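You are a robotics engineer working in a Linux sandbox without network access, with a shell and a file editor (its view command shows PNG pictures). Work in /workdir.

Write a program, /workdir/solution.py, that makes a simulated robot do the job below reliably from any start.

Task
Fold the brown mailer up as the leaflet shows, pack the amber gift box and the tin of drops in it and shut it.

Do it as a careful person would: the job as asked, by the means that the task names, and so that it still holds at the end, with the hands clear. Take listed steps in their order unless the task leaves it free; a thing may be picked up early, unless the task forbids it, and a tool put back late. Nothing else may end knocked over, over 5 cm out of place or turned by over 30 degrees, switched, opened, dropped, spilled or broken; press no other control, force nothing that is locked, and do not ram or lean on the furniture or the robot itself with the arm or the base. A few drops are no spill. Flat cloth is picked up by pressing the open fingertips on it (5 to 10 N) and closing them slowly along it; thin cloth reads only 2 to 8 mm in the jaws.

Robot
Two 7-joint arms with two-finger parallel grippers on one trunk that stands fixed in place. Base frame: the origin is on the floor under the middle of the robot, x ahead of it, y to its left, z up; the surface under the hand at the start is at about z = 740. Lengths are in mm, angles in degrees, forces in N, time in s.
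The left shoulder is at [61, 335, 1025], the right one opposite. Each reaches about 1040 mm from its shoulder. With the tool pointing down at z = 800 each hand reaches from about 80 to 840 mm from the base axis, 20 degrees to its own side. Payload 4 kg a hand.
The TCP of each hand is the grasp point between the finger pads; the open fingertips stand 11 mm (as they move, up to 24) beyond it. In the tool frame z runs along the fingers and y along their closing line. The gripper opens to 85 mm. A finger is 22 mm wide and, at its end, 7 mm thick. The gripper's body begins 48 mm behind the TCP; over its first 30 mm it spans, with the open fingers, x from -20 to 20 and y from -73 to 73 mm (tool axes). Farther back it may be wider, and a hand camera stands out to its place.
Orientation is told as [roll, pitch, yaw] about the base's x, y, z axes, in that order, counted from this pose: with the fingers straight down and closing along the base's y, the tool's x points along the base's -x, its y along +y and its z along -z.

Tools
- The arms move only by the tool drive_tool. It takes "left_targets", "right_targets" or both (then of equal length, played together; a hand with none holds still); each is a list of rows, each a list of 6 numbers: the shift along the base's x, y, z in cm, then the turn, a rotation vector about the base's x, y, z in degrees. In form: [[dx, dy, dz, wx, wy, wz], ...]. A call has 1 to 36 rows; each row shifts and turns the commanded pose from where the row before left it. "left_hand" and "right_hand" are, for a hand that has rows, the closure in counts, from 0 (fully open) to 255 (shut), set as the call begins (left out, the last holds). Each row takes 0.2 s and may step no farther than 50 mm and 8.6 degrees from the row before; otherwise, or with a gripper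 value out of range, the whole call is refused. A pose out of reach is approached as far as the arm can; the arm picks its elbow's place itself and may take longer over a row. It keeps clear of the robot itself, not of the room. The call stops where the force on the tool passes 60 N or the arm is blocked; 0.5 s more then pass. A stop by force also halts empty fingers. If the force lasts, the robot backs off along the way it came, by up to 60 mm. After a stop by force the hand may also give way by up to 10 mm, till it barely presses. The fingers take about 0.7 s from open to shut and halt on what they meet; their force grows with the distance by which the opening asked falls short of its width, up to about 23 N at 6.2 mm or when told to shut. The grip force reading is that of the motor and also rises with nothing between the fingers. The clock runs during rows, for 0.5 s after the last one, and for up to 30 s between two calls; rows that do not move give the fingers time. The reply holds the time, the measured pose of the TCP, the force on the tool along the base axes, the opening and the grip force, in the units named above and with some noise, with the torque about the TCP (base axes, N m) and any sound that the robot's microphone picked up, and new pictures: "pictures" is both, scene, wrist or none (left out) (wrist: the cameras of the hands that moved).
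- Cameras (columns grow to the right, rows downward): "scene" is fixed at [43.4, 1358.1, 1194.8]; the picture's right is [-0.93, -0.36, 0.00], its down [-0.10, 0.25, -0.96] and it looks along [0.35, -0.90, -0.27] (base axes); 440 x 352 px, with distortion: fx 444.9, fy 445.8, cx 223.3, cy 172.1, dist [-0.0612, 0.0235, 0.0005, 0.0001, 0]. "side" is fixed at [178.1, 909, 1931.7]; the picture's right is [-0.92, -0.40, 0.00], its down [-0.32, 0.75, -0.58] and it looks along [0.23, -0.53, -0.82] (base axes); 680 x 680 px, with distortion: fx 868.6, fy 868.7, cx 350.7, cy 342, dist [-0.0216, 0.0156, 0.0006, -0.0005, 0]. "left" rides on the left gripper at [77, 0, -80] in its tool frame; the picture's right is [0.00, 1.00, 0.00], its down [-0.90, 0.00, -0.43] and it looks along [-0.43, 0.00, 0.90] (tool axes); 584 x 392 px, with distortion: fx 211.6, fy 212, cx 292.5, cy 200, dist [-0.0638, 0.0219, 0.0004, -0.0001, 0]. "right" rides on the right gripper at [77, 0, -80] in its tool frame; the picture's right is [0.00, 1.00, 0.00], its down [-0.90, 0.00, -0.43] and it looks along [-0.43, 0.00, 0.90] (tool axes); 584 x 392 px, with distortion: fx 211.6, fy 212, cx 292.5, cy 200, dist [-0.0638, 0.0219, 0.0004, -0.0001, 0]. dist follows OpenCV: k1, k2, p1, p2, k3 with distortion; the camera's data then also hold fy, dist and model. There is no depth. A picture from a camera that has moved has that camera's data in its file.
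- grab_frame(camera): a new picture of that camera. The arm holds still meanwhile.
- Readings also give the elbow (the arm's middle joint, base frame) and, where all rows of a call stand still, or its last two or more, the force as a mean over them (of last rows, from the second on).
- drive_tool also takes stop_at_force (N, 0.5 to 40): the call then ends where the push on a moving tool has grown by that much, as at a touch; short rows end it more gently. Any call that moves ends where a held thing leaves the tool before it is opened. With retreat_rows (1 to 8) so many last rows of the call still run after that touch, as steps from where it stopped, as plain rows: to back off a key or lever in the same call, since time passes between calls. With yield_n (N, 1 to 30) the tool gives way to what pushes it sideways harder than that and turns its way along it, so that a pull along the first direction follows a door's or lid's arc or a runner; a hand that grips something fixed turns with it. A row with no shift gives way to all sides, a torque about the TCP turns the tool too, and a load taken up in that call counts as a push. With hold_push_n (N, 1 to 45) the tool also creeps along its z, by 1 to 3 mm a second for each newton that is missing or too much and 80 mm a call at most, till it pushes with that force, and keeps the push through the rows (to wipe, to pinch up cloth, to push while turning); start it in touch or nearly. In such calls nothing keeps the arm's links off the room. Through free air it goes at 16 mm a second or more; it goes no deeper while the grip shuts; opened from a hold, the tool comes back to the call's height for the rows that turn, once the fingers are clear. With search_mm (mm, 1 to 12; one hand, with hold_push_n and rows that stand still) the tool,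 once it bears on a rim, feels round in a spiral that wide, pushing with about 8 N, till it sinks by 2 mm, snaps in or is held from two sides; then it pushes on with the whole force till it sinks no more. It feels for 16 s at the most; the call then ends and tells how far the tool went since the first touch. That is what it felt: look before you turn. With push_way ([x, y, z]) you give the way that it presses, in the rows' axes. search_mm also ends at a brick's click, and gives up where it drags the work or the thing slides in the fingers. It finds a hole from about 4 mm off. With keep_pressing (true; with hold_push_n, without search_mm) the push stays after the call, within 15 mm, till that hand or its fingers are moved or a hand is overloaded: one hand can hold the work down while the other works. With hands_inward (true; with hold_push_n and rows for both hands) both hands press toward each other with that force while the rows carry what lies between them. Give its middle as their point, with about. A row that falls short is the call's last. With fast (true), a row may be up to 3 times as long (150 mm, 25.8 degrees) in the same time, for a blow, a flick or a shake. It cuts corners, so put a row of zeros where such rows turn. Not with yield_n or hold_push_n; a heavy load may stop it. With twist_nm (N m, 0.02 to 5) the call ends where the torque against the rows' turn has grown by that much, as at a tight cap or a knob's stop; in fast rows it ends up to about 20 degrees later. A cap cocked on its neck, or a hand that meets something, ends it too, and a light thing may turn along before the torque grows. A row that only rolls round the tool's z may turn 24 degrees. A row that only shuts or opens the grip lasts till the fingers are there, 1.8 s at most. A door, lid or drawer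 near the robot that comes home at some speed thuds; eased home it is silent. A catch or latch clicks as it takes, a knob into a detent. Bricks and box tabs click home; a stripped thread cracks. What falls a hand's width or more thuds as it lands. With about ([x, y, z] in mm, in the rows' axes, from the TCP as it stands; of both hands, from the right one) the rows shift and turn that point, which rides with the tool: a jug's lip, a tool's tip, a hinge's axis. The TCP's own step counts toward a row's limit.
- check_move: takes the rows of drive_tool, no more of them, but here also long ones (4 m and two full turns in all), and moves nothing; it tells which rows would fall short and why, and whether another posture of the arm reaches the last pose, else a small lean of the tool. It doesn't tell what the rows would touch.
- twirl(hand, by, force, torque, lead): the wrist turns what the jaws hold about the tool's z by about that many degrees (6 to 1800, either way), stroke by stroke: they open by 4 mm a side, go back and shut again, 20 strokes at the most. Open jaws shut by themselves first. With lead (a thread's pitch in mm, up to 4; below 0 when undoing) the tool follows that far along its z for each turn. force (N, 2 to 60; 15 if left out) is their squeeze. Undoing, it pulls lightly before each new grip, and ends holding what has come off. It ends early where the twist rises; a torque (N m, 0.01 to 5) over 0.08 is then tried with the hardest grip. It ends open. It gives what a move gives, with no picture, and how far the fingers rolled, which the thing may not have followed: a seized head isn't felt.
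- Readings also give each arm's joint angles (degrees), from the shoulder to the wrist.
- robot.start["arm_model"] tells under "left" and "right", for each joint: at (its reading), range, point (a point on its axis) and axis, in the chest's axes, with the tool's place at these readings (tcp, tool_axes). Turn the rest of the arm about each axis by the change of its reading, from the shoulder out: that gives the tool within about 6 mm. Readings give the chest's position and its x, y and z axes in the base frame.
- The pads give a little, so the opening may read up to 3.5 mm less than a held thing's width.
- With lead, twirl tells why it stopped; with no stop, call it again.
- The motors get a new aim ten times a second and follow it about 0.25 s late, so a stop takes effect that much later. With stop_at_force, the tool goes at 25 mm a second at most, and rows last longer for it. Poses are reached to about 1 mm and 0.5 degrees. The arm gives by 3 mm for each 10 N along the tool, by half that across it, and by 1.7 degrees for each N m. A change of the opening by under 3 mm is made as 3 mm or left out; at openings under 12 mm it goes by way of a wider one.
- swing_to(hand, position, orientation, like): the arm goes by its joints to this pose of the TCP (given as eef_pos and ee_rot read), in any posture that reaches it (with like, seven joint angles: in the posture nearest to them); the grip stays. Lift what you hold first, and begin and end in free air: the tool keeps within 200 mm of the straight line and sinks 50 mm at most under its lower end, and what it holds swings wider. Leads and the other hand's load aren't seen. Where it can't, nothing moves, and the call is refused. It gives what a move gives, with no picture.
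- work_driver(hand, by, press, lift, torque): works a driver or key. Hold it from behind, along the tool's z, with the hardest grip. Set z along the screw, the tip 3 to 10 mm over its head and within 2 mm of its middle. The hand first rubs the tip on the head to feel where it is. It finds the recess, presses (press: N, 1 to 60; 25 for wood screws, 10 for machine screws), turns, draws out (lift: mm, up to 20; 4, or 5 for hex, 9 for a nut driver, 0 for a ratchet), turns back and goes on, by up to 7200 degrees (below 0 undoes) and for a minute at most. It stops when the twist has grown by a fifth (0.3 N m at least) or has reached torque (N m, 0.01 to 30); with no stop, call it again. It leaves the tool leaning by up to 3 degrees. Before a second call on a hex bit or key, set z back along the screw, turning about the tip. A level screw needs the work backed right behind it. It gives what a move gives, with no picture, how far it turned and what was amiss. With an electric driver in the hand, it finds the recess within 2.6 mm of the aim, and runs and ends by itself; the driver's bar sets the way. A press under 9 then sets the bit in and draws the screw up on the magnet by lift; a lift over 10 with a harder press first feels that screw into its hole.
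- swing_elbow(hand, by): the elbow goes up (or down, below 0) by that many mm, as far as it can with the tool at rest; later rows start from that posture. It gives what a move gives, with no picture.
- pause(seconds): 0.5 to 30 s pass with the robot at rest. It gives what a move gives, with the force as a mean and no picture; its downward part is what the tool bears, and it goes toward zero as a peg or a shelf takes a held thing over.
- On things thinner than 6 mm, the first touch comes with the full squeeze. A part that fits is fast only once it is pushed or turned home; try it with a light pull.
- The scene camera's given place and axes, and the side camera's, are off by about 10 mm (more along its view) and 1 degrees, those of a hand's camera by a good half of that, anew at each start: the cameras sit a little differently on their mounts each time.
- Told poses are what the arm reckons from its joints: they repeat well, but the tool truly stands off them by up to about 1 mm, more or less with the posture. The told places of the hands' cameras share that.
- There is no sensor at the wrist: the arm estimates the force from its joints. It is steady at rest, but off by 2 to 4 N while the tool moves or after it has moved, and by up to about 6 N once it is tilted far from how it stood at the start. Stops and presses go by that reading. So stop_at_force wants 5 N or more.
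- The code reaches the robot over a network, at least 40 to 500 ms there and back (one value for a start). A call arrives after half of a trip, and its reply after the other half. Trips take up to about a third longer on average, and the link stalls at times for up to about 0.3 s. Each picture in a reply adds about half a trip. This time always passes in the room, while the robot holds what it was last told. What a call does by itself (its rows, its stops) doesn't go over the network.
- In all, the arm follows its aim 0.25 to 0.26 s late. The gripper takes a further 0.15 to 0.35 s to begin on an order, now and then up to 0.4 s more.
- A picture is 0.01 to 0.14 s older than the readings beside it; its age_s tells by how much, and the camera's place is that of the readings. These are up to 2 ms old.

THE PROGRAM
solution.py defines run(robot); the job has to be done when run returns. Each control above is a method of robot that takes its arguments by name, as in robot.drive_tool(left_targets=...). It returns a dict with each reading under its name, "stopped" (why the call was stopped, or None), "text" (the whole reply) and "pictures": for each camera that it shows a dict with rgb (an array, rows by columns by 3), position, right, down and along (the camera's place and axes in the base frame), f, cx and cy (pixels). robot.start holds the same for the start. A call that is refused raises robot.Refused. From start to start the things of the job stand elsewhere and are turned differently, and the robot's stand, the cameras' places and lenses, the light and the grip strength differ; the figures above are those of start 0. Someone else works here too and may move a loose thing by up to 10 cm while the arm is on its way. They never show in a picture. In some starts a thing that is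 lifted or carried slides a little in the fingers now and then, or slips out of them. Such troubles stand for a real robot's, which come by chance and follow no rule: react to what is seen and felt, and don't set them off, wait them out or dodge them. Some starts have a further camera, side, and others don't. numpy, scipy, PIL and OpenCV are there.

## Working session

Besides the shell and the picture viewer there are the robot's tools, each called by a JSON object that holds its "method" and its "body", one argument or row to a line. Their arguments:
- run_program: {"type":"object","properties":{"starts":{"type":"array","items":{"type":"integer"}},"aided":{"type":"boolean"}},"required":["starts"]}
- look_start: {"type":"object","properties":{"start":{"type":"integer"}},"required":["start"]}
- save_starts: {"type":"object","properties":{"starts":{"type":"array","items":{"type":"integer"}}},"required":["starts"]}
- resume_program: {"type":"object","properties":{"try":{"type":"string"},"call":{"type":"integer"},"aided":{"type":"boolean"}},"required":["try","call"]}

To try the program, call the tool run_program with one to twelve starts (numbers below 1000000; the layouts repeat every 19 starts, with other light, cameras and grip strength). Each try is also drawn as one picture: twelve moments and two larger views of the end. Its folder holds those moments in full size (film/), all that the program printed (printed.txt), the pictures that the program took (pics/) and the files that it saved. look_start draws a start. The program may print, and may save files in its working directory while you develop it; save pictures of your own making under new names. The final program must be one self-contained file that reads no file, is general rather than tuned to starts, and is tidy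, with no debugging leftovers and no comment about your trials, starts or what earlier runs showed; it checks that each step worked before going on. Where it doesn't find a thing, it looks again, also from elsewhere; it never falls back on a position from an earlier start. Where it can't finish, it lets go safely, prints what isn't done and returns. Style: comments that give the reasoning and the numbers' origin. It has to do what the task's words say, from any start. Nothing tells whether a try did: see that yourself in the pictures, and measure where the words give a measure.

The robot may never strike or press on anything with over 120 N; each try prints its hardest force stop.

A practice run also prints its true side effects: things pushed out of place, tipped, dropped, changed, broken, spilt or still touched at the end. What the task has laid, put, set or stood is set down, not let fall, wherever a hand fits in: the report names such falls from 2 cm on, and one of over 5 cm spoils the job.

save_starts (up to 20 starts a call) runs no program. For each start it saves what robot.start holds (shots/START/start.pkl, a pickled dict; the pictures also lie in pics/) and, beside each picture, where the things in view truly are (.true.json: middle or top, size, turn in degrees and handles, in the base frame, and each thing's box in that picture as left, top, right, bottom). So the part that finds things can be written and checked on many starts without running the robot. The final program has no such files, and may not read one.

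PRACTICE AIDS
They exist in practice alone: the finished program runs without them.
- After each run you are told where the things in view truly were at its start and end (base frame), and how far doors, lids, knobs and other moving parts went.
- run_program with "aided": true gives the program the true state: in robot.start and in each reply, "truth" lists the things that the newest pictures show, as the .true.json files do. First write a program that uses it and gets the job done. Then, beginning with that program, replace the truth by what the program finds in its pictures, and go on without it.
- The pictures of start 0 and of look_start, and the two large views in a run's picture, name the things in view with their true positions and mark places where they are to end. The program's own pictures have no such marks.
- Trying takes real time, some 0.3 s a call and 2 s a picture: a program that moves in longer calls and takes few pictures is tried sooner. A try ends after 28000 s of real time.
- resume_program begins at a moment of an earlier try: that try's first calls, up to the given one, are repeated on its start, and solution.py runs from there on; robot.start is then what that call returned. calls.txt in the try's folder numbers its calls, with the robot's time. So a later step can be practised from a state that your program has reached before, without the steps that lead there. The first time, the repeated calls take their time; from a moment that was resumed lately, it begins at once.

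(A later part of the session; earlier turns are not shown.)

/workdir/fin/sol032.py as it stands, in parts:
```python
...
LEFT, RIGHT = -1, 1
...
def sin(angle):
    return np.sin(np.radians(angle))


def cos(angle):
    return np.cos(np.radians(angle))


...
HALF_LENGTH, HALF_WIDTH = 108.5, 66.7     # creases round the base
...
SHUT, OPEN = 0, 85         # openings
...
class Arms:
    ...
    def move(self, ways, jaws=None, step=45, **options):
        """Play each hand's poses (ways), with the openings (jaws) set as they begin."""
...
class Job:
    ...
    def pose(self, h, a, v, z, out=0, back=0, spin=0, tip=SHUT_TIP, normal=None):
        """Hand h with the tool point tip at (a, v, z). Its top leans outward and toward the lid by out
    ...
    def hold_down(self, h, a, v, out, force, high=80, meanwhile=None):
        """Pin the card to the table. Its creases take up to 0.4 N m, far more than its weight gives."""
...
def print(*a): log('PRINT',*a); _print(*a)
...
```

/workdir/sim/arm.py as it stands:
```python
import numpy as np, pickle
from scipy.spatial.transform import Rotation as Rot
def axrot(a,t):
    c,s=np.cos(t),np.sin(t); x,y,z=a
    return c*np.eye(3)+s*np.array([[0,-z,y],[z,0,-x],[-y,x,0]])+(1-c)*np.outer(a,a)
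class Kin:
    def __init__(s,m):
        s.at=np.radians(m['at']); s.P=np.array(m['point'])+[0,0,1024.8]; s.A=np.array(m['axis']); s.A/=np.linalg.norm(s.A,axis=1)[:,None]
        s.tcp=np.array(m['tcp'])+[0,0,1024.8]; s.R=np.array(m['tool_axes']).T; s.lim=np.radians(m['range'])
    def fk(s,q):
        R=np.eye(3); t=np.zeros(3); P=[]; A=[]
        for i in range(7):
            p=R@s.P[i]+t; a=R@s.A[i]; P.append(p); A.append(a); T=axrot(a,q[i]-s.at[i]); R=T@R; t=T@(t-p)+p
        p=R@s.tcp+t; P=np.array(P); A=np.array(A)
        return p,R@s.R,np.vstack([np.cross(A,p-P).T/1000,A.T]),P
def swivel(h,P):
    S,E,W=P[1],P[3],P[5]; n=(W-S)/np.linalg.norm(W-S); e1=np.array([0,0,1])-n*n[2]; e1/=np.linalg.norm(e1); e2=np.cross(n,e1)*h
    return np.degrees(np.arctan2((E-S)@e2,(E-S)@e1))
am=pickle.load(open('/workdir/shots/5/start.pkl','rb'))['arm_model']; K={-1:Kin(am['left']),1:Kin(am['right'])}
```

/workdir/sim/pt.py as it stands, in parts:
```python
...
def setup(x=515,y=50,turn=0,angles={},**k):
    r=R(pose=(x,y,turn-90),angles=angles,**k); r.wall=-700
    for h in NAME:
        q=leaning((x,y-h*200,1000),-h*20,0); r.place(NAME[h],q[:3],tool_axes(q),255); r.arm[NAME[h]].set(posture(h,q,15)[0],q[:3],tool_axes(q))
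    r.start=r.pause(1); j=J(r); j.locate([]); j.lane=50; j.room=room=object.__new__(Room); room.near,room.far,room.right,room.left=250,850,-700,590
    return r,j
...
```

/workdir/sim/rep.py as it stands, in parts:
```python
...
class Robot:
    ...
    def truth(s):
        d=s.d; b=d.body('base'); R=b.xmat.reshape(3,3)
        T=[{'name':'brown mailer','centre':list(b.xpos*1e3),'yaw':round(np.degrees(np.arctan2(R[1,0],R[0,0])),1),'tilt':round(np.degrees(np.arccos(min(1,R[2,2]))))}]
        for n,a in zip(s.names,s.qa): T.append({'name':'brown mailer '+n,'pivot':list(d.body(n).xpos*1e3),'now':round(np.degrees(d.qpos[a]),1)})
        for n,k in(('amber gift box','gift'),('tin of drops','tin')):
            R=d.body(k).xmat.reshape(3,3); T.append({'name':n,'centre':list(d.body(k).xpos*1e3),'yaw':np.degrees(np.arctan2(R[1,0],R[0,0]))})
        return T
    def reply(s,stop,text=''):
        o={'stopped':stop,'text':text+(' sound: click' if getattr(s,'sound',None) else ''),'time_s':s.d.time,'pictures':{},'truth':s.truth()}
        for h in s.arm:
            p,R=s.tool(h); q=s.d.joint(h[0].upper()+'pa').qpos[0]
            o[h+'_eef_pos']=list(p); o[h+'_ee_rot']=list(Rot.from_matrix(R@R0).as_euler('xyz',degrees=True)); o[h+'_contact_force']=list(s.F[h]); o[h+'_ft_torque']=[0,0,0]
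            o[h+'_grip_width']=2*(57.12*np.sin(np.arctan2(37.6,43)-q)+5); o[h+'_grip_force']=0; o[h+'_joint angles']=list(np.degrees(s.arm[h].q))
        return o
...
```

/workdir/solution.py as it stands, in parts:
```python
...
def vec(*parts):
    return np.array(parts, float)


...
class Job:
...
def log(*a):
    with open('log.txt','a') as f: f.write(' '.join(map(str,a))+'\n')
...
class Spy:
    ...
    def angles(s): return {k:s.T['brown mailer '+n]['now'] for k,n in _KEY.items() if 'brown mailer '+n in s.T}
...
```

```bash
cd /workdir; cat fin/dbg.py; for s in 38 46 49 52 53; do echo "== $s"; sed -n '/=== step 2/,/front_wall/p' runs/032_start$s/log.txt | grep -E "lift_lid:97[5-9]|SEE|back_wall:100[0-2]|Fail|STOP|stop" | cut -c1-200 | head -40; done
```

```text
# =============================================================== development wrapper
import inspect, pickle, traceback, time as _time, base64 as _b64
_SH={'front wall':'F','back wall':'B','lid':'lid','tuck flap':'tuck','left front ear':'LFe','right front ear':'RFe','left back ear':'LBe','right back ear':'RBe','left outer wall':'Lo','left wall top':'Lt','left inner wall':'Li','right outer wall':'Ro','right wall top':'Rt','right inner wall':'Ri','left lid wing':'Lw','right lid wing':'Rw'}
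_KEY={'front':'front wall','back':'back wall','lid':'lid','tuck':'tuck flap'}
for _h in NAME:
    for _a,_b in(('front ear','front ear'),('back ear','back ear'),('outer','outer wall'),('top','wall top'),('inner','inner wall'),('wing','lid wing')): _KEY[_a,_h]=NAME[_h]+' '+_b
def log(*a):
    with open('log.txt','a') as f: f.write(' '.join(map(str,a))+'\n')
_print=print
def print(*a): log('PRINT',*a); _print(*a)
def _where():
    w=[f for f in inspect.stack(0)[2:9] if f.function not in('move','swing','set_jaws','until','<lambda>','wait','call','reach','rise','travel','press_down','pinch','take_views','glance','look')]
    return '%s:%d'%(w[0].function,w[0].lineno) if w else ''
class Spy:
    def __init__(s,r): s.r=r; s.start=r.start; s.Refused=r.Refused; s.n=0; s.T={}; s.shown={}; s.t=0; s.take(r.start); s.pos=None
    def take(s,o):
        s.t=o.get('time_s',s.t)
        for t in o.get('truth',[]): s.T[t['name']]=t
        s.now={t['name']:t for t in o.get('truth',[])}
    def angles(s): return {k:s.T['brown mailer '+n]['now'] for k,n in _KEY.items() if 'brown mailer '+n in s.T}
    def true(s):
        if 'brown mailer' not in s.T: return None
        t=s.T['brown mailer']; m=Mailer(*t['centre'][:2],wrap(t['yaw']+90)); m.fold.update(s.angles()); return m
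    def __getattr__(s,name):
        def call(**k):
            try: o=getattr(s.r,name)(**k)
            except s.Refused as e: log('  REFUSED',name,_where(),str(e)[:200]); raise
            s.n+=1; s.take(o); A={_SH[_KEY[k]]:v for k,v in s.angles().items()}
            a=' '.join('%s=%.0f'%(k,v) for k,v in A.items() if abs(v-s.shown.get(k,0))>2.5); s.shown.update({k:v for k,v in A.items() if abs(v-s.shown.get(k,0))>2.5})
            m=s.true(); p=''
            if m and (s.pos is None or np.abs(vec(m.x,m.y,m.turn*2)-s.pos).max()>2.5): s.pos=vec(m.x,m.y,m.turn*2); p='@%.0f,%.0f,%.0f'%(m.x,m.y,m.turn)
            x=[l[:200] for l in o.get('text','').split('\n') if 'reach' in l]+(['STOP '+o['stopped'][:150]] if o.get('stopped') else [])+(['HEARD '+str(o['heard'])] if 'heard' in o else [])
            f=' '.join('%s%.0f'%(NAME[h][0].upper(),np.linalg.norm(o[NAME[h]+'_contact_force'])) for h in NAME if np.linalg.norm(o.get(NAME[h]+'_contact_force',0))>9)
            log('%d [%.0f] %s%s'%(s.n,s.t,_where(),'' if name=='drive_tool' else '/'+name[:5]),p,a,f,'w%.1f/%.1f'%(o.get('left_grip_width',-1),o.get('right_grip_width',-1)),*x)
            if 'left_elbow' in o:
                with open('jl.txt','a') as f: _print(s.n,_where(),*[np.round(o[n+k]).astype(int).tolist() for n in NAME.values() for k in('_joint angles','_elbow','_eef_pos','_ee_rot')],sep='|',file=f)
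            return o
        return call
class DJob(Job):
    crutch=CRUTCH; pics={}
    def state(s): return dict(mailer=vars(s.mailer) if s.mailer else None,room=vars(s.room) if s.room else None,lane=s.lane,mounts=s.mounts,places={i.name:p for i,p in s.places.items()},packed=[i.name for i in s.packed],latched=s.latched,aim=s.arms.aim)
    def restore(s,d):
        I={i.name:i for i in(GIFT_BOX,TIN)}; s.mailer=Mailer(0,0); vars(s.mailer).update(d['mailer']); s.room=object.__new__(Room); vars(s.room).update(d['room'])
        s.lane,s.mounts,s.latched=d['lane'],d['mounts'],d['latched']; s.places={I[k]:v for k,v in d['places'].items()}; s.packed={I[k] for k in d['packed']}; s.arms.aim=d['aim']; s.arms.sync(*NAME)
    def take_views(s,pictures):
        pickle.dump(dict(pictures={k:dict(v) for k,v in pictures.items()},truth=s.robot.T,state=s.state(),where=_where()),open('v%03d.pkl'%s.robot.n,'wb')); return super().take_views(pictures)
    def locate(s,views,doubtful=()):
        t0=_time.process_time(); ok=super().locate(views,doubtful); t=s.robot.true(); m=s.mailer; dt=_time.process_time()-t0
        pickle.dump(doubtful,open('d%03d.pkl'%s.robot.n,'wb'))
        if t is None: log('   SEE',ok,'%.0f,%.0f,%.1f'%(m.x,m.y,m.turn),*['%s=%.0f'%(_SH[_KEY[k]],m.fold[k]) for k in doubtful],'cpu%.1f'%dt); return ok
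        e=wrap(vec(m.x-t.x,m.y-t.y,m.turn-t.turn)); fe={k:m.fold[k]-t.fold[k] for k in _KEY}
        log('   SEE',ok,np.round(e,1),*['%s%s=%.0f(%.0f)'%('?' if k in doubtful else '',_SH[_KEY[k]],m.fold[k],t.fold[k]) for k in _KEY if k in doubtful or abs(fe[k])>5],'cpu%.1f'%dt)
        if s.crutch and(not ok or np.abs(e[:2]).max()>6 or abs(e[2])>2.5 or any(abs(fe[k])>10 for k in doubtful)):
            log('   CRUTCH'); s.mailer=t; return True
        return ok
    def spot(s,item,views,near=None):
        t0=_time.process_time(); ok=super().spot(item,views,near); t=s.robot.T.get(item.name)
        log('   SPOT',item.name[:3],ok,'%.2f'%item.score,np.round(s.places.get(item,0)),t and (t['centre'],t['yaw']),'cpu%.1f'%(_time.process_time()-t0)); return ok
    def inside(s,item):
        f=super().inside(item); t=s.robot.T.get(item.name); m=s.robot.true(); tr=None
        if t and m:
            u,v=rot(0,0,90-m.turn)[:2,:2]@(vec(*t['centre'][:2])-(m.x,m.y)); tr=vec(item.hand*u,v,t['yaw']-m.turn)
        log('   INSIDE',item.name[:3],'%.2f'%item.score,None if f is None else np.round(f),None if tr is None else np.round(tr))
        if s.crutch and f is None and tr is not None and abs(tr[0])<100 and abs(tr[1])<60: log('   CRUTCH'); return tr
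        return f
def run(robot):
    job=DJob(Spy(robot)); steps=job.steps()
    if RESUME: job.restore(pickle.loads(_b64.b64decode(RESUME[1]))); job.robot.n=RESUME[2]
    for number,(what,action) in enumerate(steps):
        if RESUME and number<RESUME[0] or number>UPTO: continue
        log('=== step',number,what,'call',job.robot.n); pickle.dump(job.state(),open('step%d.pkl'%number,'wb'))
        try: action()
        except (Failed,robot.Refused) as trouble:
            job.let_go(); print('Stopped: %s.'%trouble); return
        except Exception: log(traceback.format_exc()); _print('EXCEPTION'); return
        if number==0: log('ROOM',vars(job.room),job.lane,[np.round(m,1) for m in job.mounts.values()],np.round([job.mailer.x,job.mailer.y,job.mailer.turn],1))
    print('done')
== 38
36 [85] lift_lid:975   R32 w0.0/0.0
37 [87] lift_lid:976   R32 w0.0/0.0
38 [91] lift_lid:977   R32 w0.0/0.0
39 [91] lift_lid:979/grab_    w-1.0/-1.0
   SEE True [-1.2 -0.4 -0. ] ?B=1(-0) cpu0.1
42 [96] lift_lid:975   R32 w0.0/0.0
43 [99] lift_lid:976   R32 w0.0/0.0
44 [102] lift_lid:977   R32 w0.0/0.0
45 [102] lift_lid:979/grab_    w-1.0/-1.0
   SEE True [-1.3 -0.2  0. ] ?B=1(-0) cpu0.1
48 [108] lift_lid:975   R32 w0.0/0.0
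49 [110] lift_lid:976  lid=6 R32 w0.0/0.0
50 [113] lift_lid:977   R32 w0.0/0.0
51 [113] lift_lid:979/grab_    w-1.0/-1.0
   SEE True [-1.3  0.1  0.1] ?B=1(-0) cpu0.1
54 [120] fold_back_wall:1000   R32 w0.0/0.0
55 [121] fold_back_wall:1001 @413,47,-4  R30 w0.0/0.0
56 [126] fold_back_wall:1002 @415,46,-7 B=21 R30 w0.0/0.0
66 [157] fold_until:741    w0.0/0.0 STOP stopped in row 3 (right hand): the arm was blocked; the commanded pose is now the measured one
68 [161] let_go:633    w0.0/0.0 STOP stopped in row 4 (right hand): the arm was blocked (upper arm on something outside); the commanded pose is now the measured one
PRINT while letting go: stopped in row 4 (right hand): the arm was blocked (upper arm on something outside); the commanded pose is now the measured one
PRINT Stopped: stopped in row 3 (right hand): the arm was blocked; the commanded pose is now the measured one.
== 46
45 [105] lift_lid:975   L10 R31 w0.0/0.0
46 [107] lift_lid:976  lid=6 R31 w0.0/0.0
47 [110] lift_lid:977   R31 w0.0/0.0
48 [110] lift_lid:979/grab_    w-1.0/-1.0
   SEE True [-0.5  2.2  0.3] ?B=1(-0) cpu0.1
51 [116] fold_back_wall:1000   R31 w0.0/0.0
52 [117] fold_back_wall:1001 @421,45,-5  R30 w0.0/0.0
53 [122] fold_back_wall:1002 @422,44,-7 B=22 lid=8 R30 w0.0/0.0
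   SEE True [-0.1  0.3 -0.3] ?B=23(22) cpu0.2
69 [165] fold_back_wall:1000   R32 w0.0/0.0
70 [166] fold_back_wall:1001   R31 w0.0/0.0
71 [171] fold_back_wall:1002 @424,45,-9 B=17 R30 w0.0/0.0
   SEE True [-0.   0.8 -0.1] ?B=91(92) cpu0.2
   SEE True [-0.2  0.8  0.2] B=87(92) cpu0.1
== 49
23 [63] lift_lid:975   R30 w0.0/0.0
24 [65] lift_lid:976  lid=6 R29 w0.0/0.0
25 [69] lift_lid:977   R29 w0.0/0.0
26 [69] lift_lid:979/grab_    w-1.0/-1.0
   SEE True [ 0.8  1.8 -0. ] ?B=2(-0) cpu0.1
29 [76] fold_back_wall:1000   R29 w0.0/0.0
30 [77] fold_back_wall:1001 @395,44,-6  R29 w0.0/0.0
31 [82] fold_back_wall:1002 @396,44,-8 B=20 R30 w0.0/0.0
   SEE True [ 1.9 -0.1  0.5] ?B=22(20) cpu0.2
47 [130] fold_back_wall:1000   R31 w0.0/0.0
48 [132] fold_back_wall:1001   R31 w0.0/0.0
49 [137] fold_back_wall:1002 @398,44,-10  R31 w0.0/0.0
   SEE True [0.7 0.2 0.4] ?B=91(93) cpu0.2
   SEE True [-0.1  0.2  0.4] B=86(93) cpu0.1
   SEE True [ 1.5  0.1 -0.1] B=85(93) cpu0.1
== 52
23 [51] lift_lid:975   L10 R32 w0.0/0.0
24 [53] lift_lid:976  lid=4 R32 w0.0/0.0
25 [56] lift_lid:977   R32 w0.0/0.0
26 [56] lift_lid:979/grab_    w-1.0/-1.0
   SEE True [-0.7 -0.4 -0.3] ?B=2(-0) cpu0.1
29 [61] lift_lid:975   R31 w0.0/0.0
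30 [62] lift_lid:976  B=28 lid=22 Lw=10 R31 w0.0/0.0
31 [66] lift_lid:977  B=6 lid=6 Lw=1 R32 w0.0/0.0
32 [66] lift_lid:979/grab_    w-1.0/-1.0
   SEE True [-0.9  0.8 -0.4] ?B=9(6) cpu0.1
35 [72] fold_back_wall:1000   R31 w0.0/0.0
36 [73] fold_back_wall:1001   R32 w0.0/0.0
37 [78] fold_back_wall:1002 @386,46,-1 B=18 R30 w0.0/0.0
   SEE True [-1.  -0.3  0.1] ?B=92(92) cpu0.2
   SEE True [-2.4 -1.2  0.3] cpu0.1
== 53
47 [90] lift_lid:975   L15 R34 w0.0/0.0
48 [92] lift_lid:976  lid=6 R31 w0.0/0.0
49 [96] lift_lid:977   R31 w0.0/0.0
50 [96] lift_lid:979/grab_    w-1.0/-1.0
   SEE True [-0.6  1.2  0.4] ?B=1(-0) cpu0.1
53 [104] fold_back_wall:1000   R32 w0.0/0.0
54 [105] fold_back_wall:1001 @443,46,-6  R29 w0.0/0.0
55 [110] fold_back_wall:1002 @446,46,-9 B=22 lid=10 R29 w0.0/0.0
   SEE True [-0.4 -0.8  0.7] ?B=24(22) RBe=-5(0) cpu0.2
   SEE True [-0.7 -0.5  0.6] ?B=21(21) cpu0.2
   SEE True [-0.2 -0.9  0.5] ?B=21(21) cpu0.2
```

```bash
cd /workdir; cat sim/pt.py; sed -n 1,200p sim/rep.py | head -220
```

```text
"""physics walk through parts of the final program, with the truth for eyes"""
import sys,inspect; sys.path[:0]=['/workdir/sim','/workdir/fin']
import numpy as np, rep, prog as P
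from prog import *
KEY={'front':'front wall','back':'back wall','lid':'lid','tuck':'tuck flap'}
for h in NAME:
    for a,b in(('front ear','front ear'),('back ear','back ear'),('outer','outer wall'),('top','wall top'),('inner','inner wall'),('wing','lid wing')): KEY[a,h]=NAME[h]+' '+b
class R(rep.Robot):
    shown={}; verbose=True; strict=False
    def say(s):
        T={t['name']:t for t in s.truth()}; m=T['brown mailer']; A={rep.SH[k]:T['brown mailer '+k]['now'] for k in rep.SH}
        a=' '.join('%s=%.0f'%(k,v) for k,v in A.items() if abs(v-s.shown.get(k,0))>3); s.shown.update({k:v for k,v in A.items() if abs(v-s.shown.get(k,0))>3})
        w=[f for f in inspect.stack(0)[2:7] if f.filename.endswith('prog.py') and f.function not in('move','swing','set_jaws','until','<lambda>','wait')]
        n=s.notes()
        if s.verbose and (a or n): print('%s:%d'%(w[0].function,w[0].lineno) if w else '','%.0f,%.0f,%.0f'%(*m['centre'][:2],m['yaw']+90),a,'|',n)
    def drive_tool(s,**k):
        o=super().drive_tool(**k)
        if s.useik: s.say()
        o['heard']='click click' if any(s.latch.values()) else ''; return o
    def swing_to(s,hand,position,orientation,like):
        p0,R0=s.cmd[hand]; Rm=rep.rpy(*orientation); w=Rotation.from_matrix(Rm@R0.T).as_rotvec(degrees=True); d=np.array(position)-p0; n=int(max(np.linalg.norm(d)/100,np.linalg.norm(w)/20))+1
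        s.useik=False; o=s.drive_tool(**{hand+'_targets':[[*d/n/10,*w/n]]*n},fast=True); s.useik=True; s.arm[hand].set(like,np.array(position),Rm); s.say(); return s.reply(None)
    def pause(s,seconds): o=super().pause(seconds); s.say(); return o
    def grab_frame(s,camera): return s.reply(None)
class J(Job):
    def take_views(s,p): return []
    def locate(s,v,doubtful=()):
        T={t['name']:t for t in s.robot.truth()}; t=T['brown mailer']; s.mailer=Mailer(*t['centre'][:2],wrap(t['yaw']+90))
        for k,n in KEY.items(): s.mailer.fold[k]=T['brown mailer '+n]['now']
        return True
    def spot(s,item,views,near=None):
        t={t['name']:t for t in s.robot.truth()}[item.name]; s.places[item]=vec(*t['centre'][:2],t['yaw']); return True
def setup(x=515,y=50,turn=0,angles={},**k):
    r=R(pose=(x,y,turn-90),angles=angles,**k); r.wall=-700
    for h in NAME:
        q=leaning((x,y-h*200,1000),-h*20,0); r.place(NAME[h],q[:3],tool_axes(q),255); r.arm[NAME[h]].set(posture(h,q,15)[0],q[:3],tool_axes(q))
    r.start=r.pause(1); j=J(r); j.locate([]); j.lane=50; j.room=room=object.__new__(Room); room.near,room.far,room.right,room.left=250,850,-700,590
    return r,j
WALLS={"B":(84,151),"F":(84,144),"lid":(3,30)}
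EARS={**WALLS,**{k:(87,171) for k in("LFe","RFe","LBe","RBe")}}
TRAY={"B":(88,151),"F":(88,144),"lid":(0,40),**{k:(90,171) for k in("LFe","RFe","LBe","RBe")},**{k:(90,100) for k in("Lo","Lt","Li","Ro","Rt","Ri")}}
"""Local stand-in for the practice robot: same calls, rough physics, for designing motions."""
import numpy as np, mujoco, cv2, pickle, copy
from scipy.spatial.transform import Rotation as Rot
R0=np.diag([-1.,1.,-1.])
def rpy(r,p,y): return Rot.from_euler('xyz',[r,p,y],degrees=True).as_matrix()@R0
def rect(u0,u1,v0,v1): return [(u0,v0),(u1,v0),(u1,v1),(u0,v1)]
EAR=[(105.5,69.5),(163,69.5),(167,73),(167,116),(145,129),(105.5,132.5)]
WING=[(97,258),(156,238),(156,191),(140,167),(125,150),(110,139),(97,136)]
# name: parent, pivot, axis, polygon, hinge length
PAN={'base':(None,(0,0),None,rect(-108.5,108.5,-66.7,66.7),0),
 'front wall':('base',(0,-66.7),(-1,0),rect(-105.5,105.5,-135.3,-66.7),211),
 'back wall':('base',(0,66.7),(1,0),rect(-105.5,105.5,66.7,134),211),
 'lid':('back wall',(0,134),(1,0),rect(-97,97,134,264),194),
 'tuck flap':('lid',(0,264),(1,0),[(-92,264),(92,264),(92,306),(86,320),(72,326),(-72,326),(-86,320),(-92,306)],184)}
for n,s in(('left',-1),('right',1)):
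    m=lambda P,t=1:[(s*u,t*v) for u,v in P]
    PAN[n+' front ear']=('front wall',(s*105.5,-101),(0,-s),m(EAR,-1),63)
    PAN[n+' back ear']=('back wall',(s*105.5,101),(0,-s),m(EAR),63)
    PAN[n+' outer wall']=('base',(s*108.5,0),(0,-s),m(rect(108.5,176.5,-67,67)),133)
    PAN[n+' wall top']=(n+' outer wall',(s*176.5,0),(0,-s),m(rect(176.5,183.1,-64,64)),128)
    PAN[n+' inner wall']=(n+' wall top',(s*183.1,0),(0,-s),m([(183.1,-63),(248,-60),(248,60),(183.1,63)]),126)
    PAN[n+' lid wing']=('lid',(s*97,197),(0,-s),m(WING),122)
SH={'front wall':'F','back wall':'B','lid':'lid','tuck flap':'tuck','left front ear':'LFe','right front ear':'RFe','left back ear':'LBe','right back ear':'RBe','left outer wall':'Lo','left wall top':'Lt','left inner wall':'Li','right outer wall':'Ro','right wall top':'Rt','right inner wall':'Ri','left lid wing':'Lw','right lid wing':'Rw'}
f3=lambda v:' '.join('%.6f'%(x/1000) for x in v)
def build(limit=178,mu_card=.4,mu_fin=.65,mu_tab=.42):
    meshes='';
    def body(n):
        nonlocal meshes
        par,pv,ax,poly,L=PAN[n]; o=np.array(PAN[par][1]) if par else np.zeros(2)
        vs=[(u-pv[0],v-pv[1],z) for u,v in poly for z in(-1.5,1.5)]
        meshes+='<mesh name="%s" vertex="%s"/>'%(n,' '.join(f3(v) for v in vs))
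        s='<body name="%s" pos="%s">'%(n,f3([pv[0]-o[0],pv[1]-o[1],0]))
        s+='<joint name="%s" axis="%g %g 0" range="-40 %g" armature="2e-5" damping="%g"/>'%(n,ax[0],ax[1],limit,4e-5*L) if par else '<freejoint name="base"/>'
        s+='<geom name="%s" type="mesh" mesh="%s" density="170" friction="%g" rgba=".8 .6 .35 1"/>'%(n,n,mu_card)
        return s+''.join(body(c) for c in PAN if PAN[c][0]==n)+'</body>'
    blank=body('base')
    def box(n,x0,x1,y0,y1,z0,z1,mu=.4,rgba='.25 .25 .28 1'):
        return '<geom name="%s" type="box" pos="%s" size="%s" friction="%g" priority="2" rgba="%s" class="g"/>'%(n,f3([(x0+x1)/2,(y0+y1)/2,(z0+z1)/2]),f3([abs(x1-x0)/2,abs(y1-y0)/2,abs(z1-z0)/2]),mu,rgba)
    def bar(n,hx,a,b,t):
        a=np.array(a,float);b=np.array(b,float);e=b-a
        return '<geom name="%s" type="box" pos="%s" size="%s" euler="%g 0 0" priority="2" friction=".4" rgba=".3 .3 .33 1" class="g"/>'%(n,f3([0,*(a+b)/2]),f3([hx,np.hypot(*e)/2,t]),np.degrees(np.arctan2(e[1],e[0])))
    gr='';eq='';act=''
    for h in('left','right'):
        H=h[0].upper(); col='.75 .75 .9 1' if h=='left' else '.9 .75 .75 1'
        s='<body name="%s" gravcomp="1"><joint name="%s" type="free"/><inertial pos="0 0 0" mass="3" diaginertia=".03 .03 .03"/>'%(h,h)
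        s+='<body gravcomp="1">'+box(H+':palm',-20,20,-35,35,-100,-66)+box(H+':side',-53,-20,-25,25,-117,-83)+box(H+':cam',37,96,-16,16,-110,-82,rgba='.2 .5 .2 1')+box(H+':vision',37,80,-50,50,-170,-140,rgba=col)
        s+='<geom name="%s:body" type="cylinder" fromto="0 0 -.1 0 0 -.15" size=".0375" class="g" rgba=".3 .3 .33 1"/><geom name="%s:wrist" type="cylinder" fromto="0 0 -.15 0 0 -.34" size=".044" class="g" rgba="%s"/></body>'%(H,H,col)
        for k,g in(('p',1),('m',-1)):
            s+='<body pos="%s" gravcomp="1"><joint name="%s%sa" axis="%d 0 0" range="-1 47" armature=".004" damping=".25"/>'%(f3([0,g*12.7,-76.6]),H,k,g)+bar(H+':knuckle'+k,19,(0,0),(g*37.6,43),5)
            s+='<body pos="%s" gravcomp="1"><joint name="%s%sb" axis="%d 0 0" armature=".001" damping=".01"/>'%(f3([0,g*37.6,43]),H,k,-g)
            s+=box(H+':pad'+k,-11,11,g*-7.7,g*-.7,7.1,44.6,mu_fin,'.1 .1 .1 1')+bar(H+':follow'+k,13,(0,4),(g*17.9,-6.4),6)+'</body></body>'
            s+='<body pos="%s" gravcomp="1"><joint name="%s%sc" axis="%d 0 0" armature=".001" damping=".01"/>'%(f3([0,g*30.6,-83.1]),H,k,g)+bar(H+':driver'+k,12,(0,0),(g*31.5,-3.8),6)+bar(H+':coupler'+k,12,(g*31.5,-3.8),(g*37.6,43),5.5)+'</body>'
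            for a,b in(('b','a'),('c','a')): eq+='<joint joint1="%s%s%s" joint2="%s%s%s" solref=".003 1" solimp=".99 .999 .001"/>'%(H,k,a,H,k,b)
        eq+='<joint joint1="%sma" joint2="%spa" solref=".003 1" solimp=".99 .999 .001"/>'%(H,H)
        act+='<position name="%s" joint="%spa" kp="42" forcerange="-2.4 2.4"/>'%(H,H)
        gr+=s+'</body>'
    xml='''<mujoco><option timestep=".001" integrator="implicitfast" cone="elliptic" impratio="20" noslip_iterations="2"><flag multiccd="enable"/></option>
<default><geom solref=".003 1" solimp=".95 .99 .0005"/><joint solreflimit=".003 1"/><default class="g"><geom contype="2" conaffinity="1" density="50"/></default></default>
<asset>%s</asset><worldbody><geom name="table" type="plane" size="2 2 .1" pos="0 0 .74" friction="%g" priority="1" rgba=".3 .45 .65 1"/>%s%s
<body name="gift" pos=".6 .45 .751"><freejoint name="gift"/><geom name="gift" type="box" size=".0375 .025 .011" mass=".04" friction=".5" rgba=".1 .1 .4 1"/></body>
<body name="tin" pos=".6 -.45 .75"><freejoint name="tin"/><geom name="tin" type="cylinder" size=".027 .01" mass=".04" friction=".5" rgba="1 .5 .1 1"/></body>
</worldbody><equality>%s</equality><actuator>%s</actuator></mujoco>'''%(meshes,mu_tab,blank,gr,eq,act)
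    return mujoco.MjModel.from_xml_string(xml)
def axrot(a,t):
    c,s=np.cos(t),np.sin(t); x,y,z=a
    return c*np.eye(3)+s*np.array([[0,-z,y],[z,0,-x],[-y,x,0]])+(1-c)*np.outer(a,a)
from arm import K, swivel
def segd(a,b,c,d):
    t=np.linspace(0,1,9)[:,None]; P=a+(b-a)*t; e=d-c; u=np.clip((P-c)@e/(e@e),0,1)[:,None]
    return np.linalg.norm(P-c-u*e,axis=1).min()
class Arm:
    """minimum-norm tracking, as the real arm does it"""
    def __init__(s,m,h): s.k=K[h]; s.tcp=s.k.tcp; s.h=h; s.q=s.k.at.copy(); s.P=s.k.fk(s.q)[3]; s.p=s.tcp; s.rerr=0; s.reset()
    def reset(s): s.worst=(99,''); s.ymin=1e9; s.sw=[]
    def ik(s,p,R,note=True):
        p0,Q,_,_=s.k.fk(s.q); w=Rot.from_matrix(R@Q.T).as_rotvec(); n=int(max(np.linalg.norm(p-p0)/25,np.linalg.norm(w)/.08))+1
        for t in list(np.linspace(0,1,n+1)[1:])+[1,1]:
            x,Rx,J,P=s.k.fk(s.q); e=np.r_[(p0+(p-p0)*t-x)/1000,Rot.from_matrix(Rot.from_rotvec(w*t).as_matrix()@Q@Rx.T).as_rotvec()]
            free=np.ones(7,bool); dq=np.zeros(7); lo,hi=s.k.lim.T
            for _ in range(3):
                Jf=J[:,free]; dq[free]=Jf.T@np.linalg.solve(Jf@Jf.T+(1e-5 if free.all() else 1e-4)*np.eye(6),e-J[:,~free]@dq[~free])
                bad=free&((s.q+dq<lo)|(s.q+dq>hi))
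                if not bad.any(): break
                dq[bad]=(np.clip(s.q+dq,lo,hi)-s.q)[bad]; free&=~bad
                if free.sum()<4: break
            s.q=np.clip(s.q+dq*min(1,.35/max(1e-9,np.abs(dq).max())),lo,hi)
        s.p,Rx,_,s.P=s.k.fk(s.q); s.rerr=np.degrees(np.linalg.norm(Rot.from_matrix(R@Rx.T).as_rotvec()))
        if note: s.note(p)
    def note(s,p):
        d=np.degrees(s.q); m=np.degrees(np.minimum(s.q-s.k.lim[:,0],s.k.lim[:,1]-s.q)); m[3]=min(m[3],d[3]-15); i=m.argmin(); s.sw.append(swivel(s.h,s.P))
        if np.linalg.norm(s.p-p)>4 or s.rerr>2: s.worst=min(s.worst,(-99-np.linalg.norm(s.p-p),'FAR%.0f/%.0f j%d'%(np.linalg.norm(s.p-p),s.rerr,i+1)))
        s.worst=min(s.worst,(m[i],'j%d=%.0f'%(i+1,d[i]))); s.ymin=min(s.ymin,s.P[3][1],s.P[5][1])
    def set(s,q,p,R): s.q=np.radians(q); s.ik(p,R,False)
    def links(s): return [(s.P[1],s.P[3],60),(s.P[3],s.P[5],50),(s.P[5],s.P[5]+(s.p-s.P[5])*.55,46)]
def armgap(A,B): return min(segd(a,b,c,d)-r-t for a,b,r in A.links() for c,d,t in B.links())
class Refused(Exception): pass
def qopen(w):
    """knuckle angle for an opening w (mm)"""
    return np.arctan2(37.6,43)-np.arcsin(np.clip((w/2+7.7-12.7)/57.12,-1,1))
class Robot:
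    Refused=Refused; strict=True; mute=(); kin=False; agap=999; wall=-700
    def __init__(s,pose=(430,0,-90),angles={},seed=0,ik=True,soft=1.,slope=.54,**kw):
        s.m=m=build(**kw); s.d=d=mujoco.MjData(m); s.useik=ik; s.slope=slope
        st=pickle.load(open('/workdir/shots/5/start.pkl','rb')); s.am=st['arm_model']; s.arm={h:Arm(s.am[h],-1 if h=='left' else 1) for h in('left','right')}
        s.names=[n for n in PAN if n!='base']; s.jid=np.array([m.joint(n).id for n in s.names]); s.qa=m.jnt_qposadr[s.jid]
        s.L=np.array([PAN[n][4] for n in s.names])/211*soft; s.top=np.full(16,11.); s.rest=np.zeros(16); s.latch={'left':0,'right':0}
        q=d.joint('base').qpos; q[:3]=[pose[0]/1e3,pose[1]/1e3,.7415]; q[3:]=Rot.from_euler('z',pose[2],degrees=True).as_quat(scalar_first=True)
        s.cr=np.zeros(16); m.dof_frictionloss[m.jnt_dofadr[s.jid]]=.03*s.L; m.dof_solimp[m.jnt_dofadr[s.jid]]=[.9999,.9999,.001,.5,2]; m.dof_solref[m.jnt_dofadr[s.jid]]=[.003,1]
        for n,a in angles.items():
            i=s.names.index({v:k for k,v in SH.items()}[n]); now,top=a; d.qpos[s.qa[i]]=np.radians(now); s.top[i]=top; s.cr[i]=top>100 and n in('F','B'); s.rest[i]=max(0,(slope+.105*s.cr[i])*(top-11)-9)
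        s.cmd={};s.grip={'left':0,'right':0}; s.gnow={'left':0.,'right':0.}; s.F={}; s.hist=[]; s.touch={}; s.frames=[]; s.warn=[]
        for h in s.arm:
            a=s.arm[h]; s.cmd[h]=(a.tcp.copy(),rpy(0,0,0)); q=d.joint(h).qpos; q[:3]=a.tcp/1e3; q[3:]=Rot.from_matrix(rpy(0,0,0)).as_quat(scalar_first=True)
            k=m.joint(h).dofadr[0]; m.dof_damping[k:k+3]=150; m.dof_damping[k+3:k+6]=2; a.ik(*s.cmd[h])
        s.aim=dict(s.cmd); s.gname=[m.geom(i).name for i in range(m.ngeom)]; s.bid={h:m.body(h).id for h in s.arm}
        mujoco.mj_forward(m,d); s.run(.3); s.start=s.reply(None); s.start['arm_model']=s.am
    def crease(s):
        th=np.degrees(s.d.qpos[s.qa]); top=np.maximum(s.top,th); s.cr*=np.exp(-(top-s.top)/40); s.top=top
        s.cr+=(1-s.cr)*.004/3*((th>top-10)&(top>12)); back=top-(s.slope+.105*s.cr)*(top-11)+9*np.minimum(1,(top-11)/60)
        s.rest=np.clip(s.rest,th-back,th+back); M=(.25+.17*np.exp(-(s.top-11)/20))*s.L; k=M/np.radians(back); r=s.rest.copy()
        for h in s.latch:
            i=[s.names.index(h+n) for n in(' outer wall',' wall top',' inner wall')]
            if not s.latch[h] and abs(th[i[0]]-90)<6 and abs(th[i].sum()-270)<3 and abs(th[i[1]]-90)<25: s.latch[h]=1; s.sound='click'
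            if s.latch[h]: r[i]=90; k[i]=4
        s.m.jnt_stiffness[s.jid]=k; s.m.qpos_spring[s.qa]=np.radians(r)
    def tool(s,h):
        if s.kin: return s.cmd[h]
        b=s.bid[h]; return s.d.xpos[b]*1e3,s.d.xmat[b].reshape(3,3).copy()
    def tick(s):
        for i,h in enumerate(('left','right')):
            p,R=s.tool(h); P,Q=s.aim[h]; e=P-p; a=R[:,2]; ax=a*(a@e); F=ax/.45+(e-ax)/.7; E=Q@R.T
            w=.5*np.array([E[2,1]-E[1,2],E[0,2]-E[2,0],E[1,0]-E[0,1]]); s.d.xfrc_applied[s.bid[h]]=np.r_[F,34*w]
            s.F[h]=-(F-150*s.d.joint(h).qvel[:3]); s.gnow[h]+=np.clip(s.grip[h]-s.gnow[h],-1.5,1.5)
            s.d.ctrl[i]=qopen(85.2-s.gnow[h]/3-(6 if s.gnow[h]>254 else 0))
        s.crease(); mujoco.mj_step(s.m,s.d,4)
    def contacts(s):
        f=np.zeros(6); acc={}
        for i,(a,b) in enumerate(s.d.contact.geom):
            mujoco.mj_contactForce(s.m,s.d,i,f); k=tuple(sorted((SH.get(s.gname[a],s.gname[a]),SH.get(s.gname[b],s.gname[b])))); acc[k]=acc.get(k,0)+f[0]
        for k,v in acc.items():
            if v>.15 and ('table' not in k or ':' in k[0]+k[1]): s.touch[k]=max(s.touch.get(k,0),v)
    def run(s,t):
        if s.kin: return
        for i in range(int(t/.004)):
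            s.tick()
            if i%25==24: s.contacts()
    def gap(s):
        L=[i for i,n in enumerate(s.gname) if n[:2]=='L:']; R=[i for i,n in enumerate(s.gname) if n[:2]=='R:']; x=s.d.geom_xpos; rb=s.m.geom_rbound
        D=np.linalg.norm(x[L][:,None]-x[R][None],axis=2)-rb[L][:,None]-rb[R][None]; best=(.03,'')
        for i,j in zip(*np.where(D<.03)):
            g=mujoco.mj_geomDistance(s.m,s.d,L[i],R[j],.03,None)
            if g<best[0]: best=(g,s.gname[L[i]]+'/'+s.gname[R[j]])
        return best
    def drive_tool(s,left_targets=None,right_targets=None,left_hand=None,right_hand=None,stop_at_force=None,pictures=None,**k):
        rows={h:np.array(r,float) for h,r in(('left',left_targets),('right',right_targets)) if r is not None}
        n=len(next(iter(rows.values()))); s.sound=None; text=''; stop=None; near=(.03,'')
        if n>36 or any(len(r)!=n or np.linalg.norm(r[:,:3],axis=1).max()>5.001*(3 if k.get('fast') else 1) or np.linalg.norm(r[:,3:],axis=1).max()>8.601*(3 if k.get('fast') else 1) for r in rows.values()): raise Refused('rows')
        for h,g in(('left',left_hand),('right',right_hand)):
            if g is not None and h in rows: s.grip[h]=g
        F0={h:s.F[h].copy() for h in rows}
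        for i in range(n):
            N=50
            if stop_at_force: N=max(50,int(max(np.linalg.norm(r[i,:3]) for r in rows.values())*10/25/.004))
            new={h:(s.cmd[h][0]+r[i,:3]*10,Rot.from_rotvec(r[i,3:],degrees=True).as_matrix()@s.cmd[h][1]) for h,r in rows.items()}
            if s.useik:
                for h in rows:
                    if np.abs(rows[h][i]).max()>0: s.arm[h].ik(*new[h])
                s.agap=min(s.agap,armgap(*s.arm.values()))
            if s.kin:
                s.cmd.update(new); s.aim.update(new); s.d.time+=.2; continue
            dR={h:Rot.from_rotvec(r[i,3:]/N,degrees=True).as_matrix() for h,r in rows.items()}
            for j in range(N):
                for h,r in rows.items(): s.aim[h]=(s.aim[h][0]+r[i,:3]*10/N,dR[h]@s.aim[h][1])
                s.tick()
                if j%25==24: s.contacts()
                for h in rows:
                    if np.linalg.norm(s.F[h])>60: stop='force over 60 N'
                    if stop_at_force and j>10 and np.linalg.norm(s.F[h]-F0[h])>stop_at_force: stop='touch'
                if stop: break
            s.cmd=dict(s.aim); near=min(near,(s.gap()[0],s.gap()[1]+' row%d'%i))
            if stop: break
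        if s.kin: return s.reply(None)
        if k.get('hold_push_n'):
            for h in rows:
                w=np.array(k['push_way'],float) if 'push_way' in k else s.aim[h][1][:,2]
                for j in range(400):
                    e=k['hold_push_n']+s.F[h]@w; s.aim[h]=(s.aim[h][0]+w*np.clip(e*2,-30,30)*.004,s.aim[h][1]); s.tick()
            s.cmd=dict(s.aim)
        s.run(.5)
        if stop and stop!='touch' and s.strict: print(s.notes()); s.snap('STOP'); s.sheet(); raise SystemExit(stop)
        if near[0]<.02: s.warn.append('NEAR %.0fmm %s'%(near[0]*1e3,near[1]))
        return s.reply(stop,text)
    def place(s,h,p,R,grip=None):
        """teleport a hand (for setting up a trial)"""
        a=s.arm[h]; p0,Q0=s.cmd[h]
        s.cmd[h]=s.aim[h]=(np.array(p,float),R); q=s.d.joint(h).qpos; q[:3]=np.array(p)/1e3; q[3:]=Rot.from_matrix(R).as_quat(scalar_first=True)
        if grip is not None: s.grip[h]=grip
        mujoco.mj_forward(s.m,s.d)
    def pause(s,seconds): s.sound=None; s.run(seconds); return s.reply(None)
    def truth(s):
```

```bash
cd /workdir; sed -n '/=== step 2/,/front_wall/p' runs/032_start52/log.txt | cut -c1-160 | head -60; grep -n "^ *2[3-9]\b" runs/032_start52/calls.txt | cut -c1-300 | head; cat > sim/l1.py <<'E'
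import sys; sys.path[:0]=['/workdir/sim','/workdir/fin']
from pt import *
def trial(bites,err=0,mu=.65,path=None):
    r,j=setup(420,50,0,mu_fin=mu); r.verbose=False; arms=j.arms; self=j
    j.mailer.x+=err
    def at_edge(fold, bite, z=-1):
        rr = 180 - 0.95 * bite
        return self.pose(LEFT, 132 - 0.32 * bite, HALF_WIDTH + rr * cos(fold), rr * sin(fold) + z, spin=19, tip=(11, 0, 24))
    self.hold_down(RIGHT, -10, 0, 12, 30, meanwhile={LEFT: [at_edge(0, -7, 60)]})
    def st():
        T={t['name']:t for t in r.truth()}; return '%.0f/%.0f'%(T['brown mailer back wall']['now'],T['brown mailer lid']['now'])
    out=''
    for bite in bites:
        arms.move({LEFT: [at_edge(0, -7, 30)]}, {LEFT: SHUT})
        arms.move({LEFT: [at_edge(0, -7)]}, step=15)
        arms.move({LEFT: [at_edge(0, bite)]}); out+=' | F%.0f'%np.linalg.norm(r.F['left'][:2])
        for f,b in path or ((4,0),(10,1),(18,2),(26,2),(34,2),(42,2)):
            arms.move({LEFT:[at_edge(f,bite+b)]}); out+=' '+st()
        arms.move({LEFT: [at_edge(34, bite + 1), at_edge(26, bite), at_edge(20, 4), at_edge(16, 0), at_edge(14, -10),self.pose(LEFT, 190, 230, 90, spin=19)]}); out+=' -> '+st()
    return out
if __name__=='__main__':
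  for mu in(.65,.45):
    for b in(3,5,7,9,11): print(mu,b,trial((b,b),mu=mu))
E
time python3 sim/l1.py
```

```text
=== step 2 front and back walls call 17
18 [45] hold_down:615    w0.0/0.0
19 [46] hold_down:616   R14 w0.0/0.0
20 [48] hold_down:617   R32 w0.0/0.0
21 [49] lift_lid:973   R32 w0.0/0.0
22 [50] lift_lid:974   R31 w0.0/0.0
23 [51] lift_lid:975   L10 R32 w0.0/0.0
24 [53] lift_lid:976  lid=4 R32 w0.0/0.0
25 [56] lift_lid:977   R32 w0.0/0.0
26 [56] lift_lid:979/grab_    w-1.0/-1.0
   SEE True [-0.7 -0.4 -0.3] ?B=2(-0) cpu0.1
27 [59] lift_lid:973   R31 w0.0/0.0
28 [60] lift_lid:974   R31 w0.0/0.0
29 [61] lift_lid:975   R31 w0.0/0.0
30 [62] lift_lid:976  B=28 lid=22 Lw=10 R31 w0.0/0.0
31 [66] lift_lid:977  B=6 lid=6 Lw=1 R32 w0.0/0.0
32 [66] lift_lid:979/grab_    w-1.0/-1.0
   SEE True [-0.9  0.8 -0.4] ?B=9(6) cpu0.1
33 [68] fold_back_wall:998   R31 w0.0/0.0
34 [71] fold_back_wall:999/swing   R32 w0.0/0.0
35 [72] fold_back_wall:1000   R31 w0.0/0.0
36 [73] fold_back_wall:1001   R32 w0.0/0.0
37 [78] fold_back_wall:1002 @386,46,-1 B=18 R30 w0.0/0.0
38 [79] fold_back_wall:1004    w0.0/0.0
39 [81] hold_down:615    w0.0/0.0
40 [82] hold_down:616   R16 w0.0/0.0
41 [84] hold_down:617   R35 w0.0/0.0
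42 [87] fold_back_wall:1006  lid=17 R35 w0.0/0.0
43 [90] fold_back_wall:1009  B=142 lid=8 LBe=-7 RBe=-7 L32 R35 w0.0/0.0
44 [98] fold_back_wall:1010/pause  B=153 LBe=-47 RBe=-47 L14 R36 w0.0/0.0
45 [103] fold_back_wall:1011  B=92 LBe=-20 RBe=-20 R35 w0.0/0.0
46 [104] fold_back_wall:1013    w0.0/0.0
47 [106] fold_until:741    w0.0/0.0
   SEE True [-1.  -0.3  0.1] ?B=92(92) cpu0.2
48 [108] drag:938    w0.0/0.0
49 [109] drag:939    w0.0/0.0
50 [110] drag:941   L13 R13 w0.0/0.0
51 [112] drag:943 @482,46,-1  L12 R12 w0.0/0.0
52 [114] drag:944    w0.0/0.0
53 [115] square_up:952    w0.0/0.0
   SEE True [-2.4 -1.2  0.3] cpu0.1
   SPOT amb False 0.00 [270. 247.  58.] ([269.0, 258.0, 751.0], -121.0) cpu0.2
   SPOT tin True 0.88 [ 461. -530.    0.] ([462.0, -532.0, 750.0], 100.0) cpu0.0
54 [116] fold_front_wall:1035    w0.0/0.0
23:23 50.6 s drive_tool
24:24 53.2 s drive_tool
25:25 56.1 s drive_tool
26:26 56.2 s grab_frame
27:27 58.6 s drive_tool
28:28 59.8 s drive_tool
29:29 60.6 s drive_tool
0.65 3  | F4 2/1 6/4 11/8 19/8 27/8 35/8 -> 7/-0 | F3 10/-0 14/1 20/2 26/3 32/5 39/6 -> 10/-0
 420,50,0 B=-0 | 
0.65 5  | F6 2/2 6/4 11/9 18/9 26/9 34/8 -> 7/-0 | F4 10/-0 15/1 21/2 26/4 32/5 39/6 -> 11/-0
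 420,50,0 B=-0 | 
0.65 7  | F9 2/2 6/5 10/9 18/10 26/9 34/9 -> 6/-1 | F7 9/-0 14/1 21/2 27/4 33/6 40/6 -> 11/-0
 420,50,0 B=-0 | 
0.65 9  | F11 2/2 6/5 10/9 17/10 25/10 33/10 -> 5/-1 | F9 9/-1 14/1 20/3 26/4 33/6 40/6 -> 11/-0
 420,50,0 B=-0 | 
0.65 11  | F14 2/2 5/5 10/9 16/11 24/10 32/10 -> 4/-1 | F11 8/-1 12/1 19/3 25/4 32/6 39/6 -> 10/-0
 420,50,0 B=-0 | 
0.45 3  | F4 2/1 6/4 11/8 19/8 27/8 35/8 -> 7/-0 | F2 10/-0 14/1 20/2 26/3 32/5 39/6 -> 10/-0
 420,50,0 B=-0 | 
0.45 5  | F6 2/2 6/4 11/9 18/9 26/9 35/8 -> 7/-0 | F4 10/-0 15/1 21/2 26/4 32/5 40/6 -> 11/-0
 420,50,0 B=-0 | 
0.45 7  | F9 2/2 6/5 10/9 18/10 26/9 34/9 -> 6/-1 | F7 9/-0 14/1 21/2 27/4 33/6 40/6 -> 11/-0
 420,50,0 B=-0 | 
0.45 9  | F11 2/2 6/5 10/9 17/10 25/10 33/10 -> 5/-1 | F9 9/-0 14/1 20/3 27/4 33/6 40/6 -> 11/-0
 420,50,0 B=-0 | 
0.45 11  | F14 2/2 5/5 10/9 16/11 24/10 32/10 -> 4/-1 | F11 8/-1 13/1 19/3 25/4 32/6 40/6 -> 11/-0
real	1m35.270s
user	1m34.657s
sys	0m0.124s
```

```bash
cd /workdir; cat > fin/x1.py <<'E'

def _lift(self):
    arms=self.arms
    def at_edge(fold, bite, z=-1):
        r = 180 - 0.95 * bite
        return self.pose(LEFT, 132 - 0.32 * bite, HALF_WIDTH + r * cos(fold), r * sin(fold) + z, spin=19, tip=(11, 0, 24))
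    def st(t):
        A=self.robot.angles(); log('      ',t,'B %.1f lid %.1f Lw %.1f'%(A['back'],A['lid'],A['wing',LEFT]),arms.reply['left_contact_force'],np.round(vec(*arms.reply['left_eef_pos'])-arms.aim[LEFT][:3],1))
    self.hold_down(RIGHT, -10, 0, 12, 30, meanwhile={LEFT: [at_edge(0, -7, 60)]})
    for bite in (9,):
        arms.move({LEFT: [at_edge(0, -7, 30)]}, {LEFT: SHUT}); st('up')
        arms.move({LEFT: [at_edge(0, -7)]}, step=15); st('down')
        for b in (0,3,5,7,9): arms.move({LEFT: [at_edge(0, b)]}); st('bite%d'%b)
        for f,b in ((1,0),(2,0),(4,0),(7,.5),(10,1),(14,1.5),(18,2),(26,2),(34,2),(42,2)):
            arms.move({LEFT:[at_edge(f,bite+b)]}); st('f%d'%f)
        arms.move({LEFT: [at_edge(34, bite + 1), at_edge(26, bite), at_edge(20, 4), at_edge(16, 0), at_edge(14, -10),
                              self.pose(LEFT, 190, 230, 90, spin=19), self.pose(LEFT, 200, 120, 170, spin=19)]}); st('end')
    raise ValueError
Job.lift_lid=_lift
E
./mkd 1 2 032_start38 2; cat fin/x1.py >> solution.py
```

```text
resume at call 30
```

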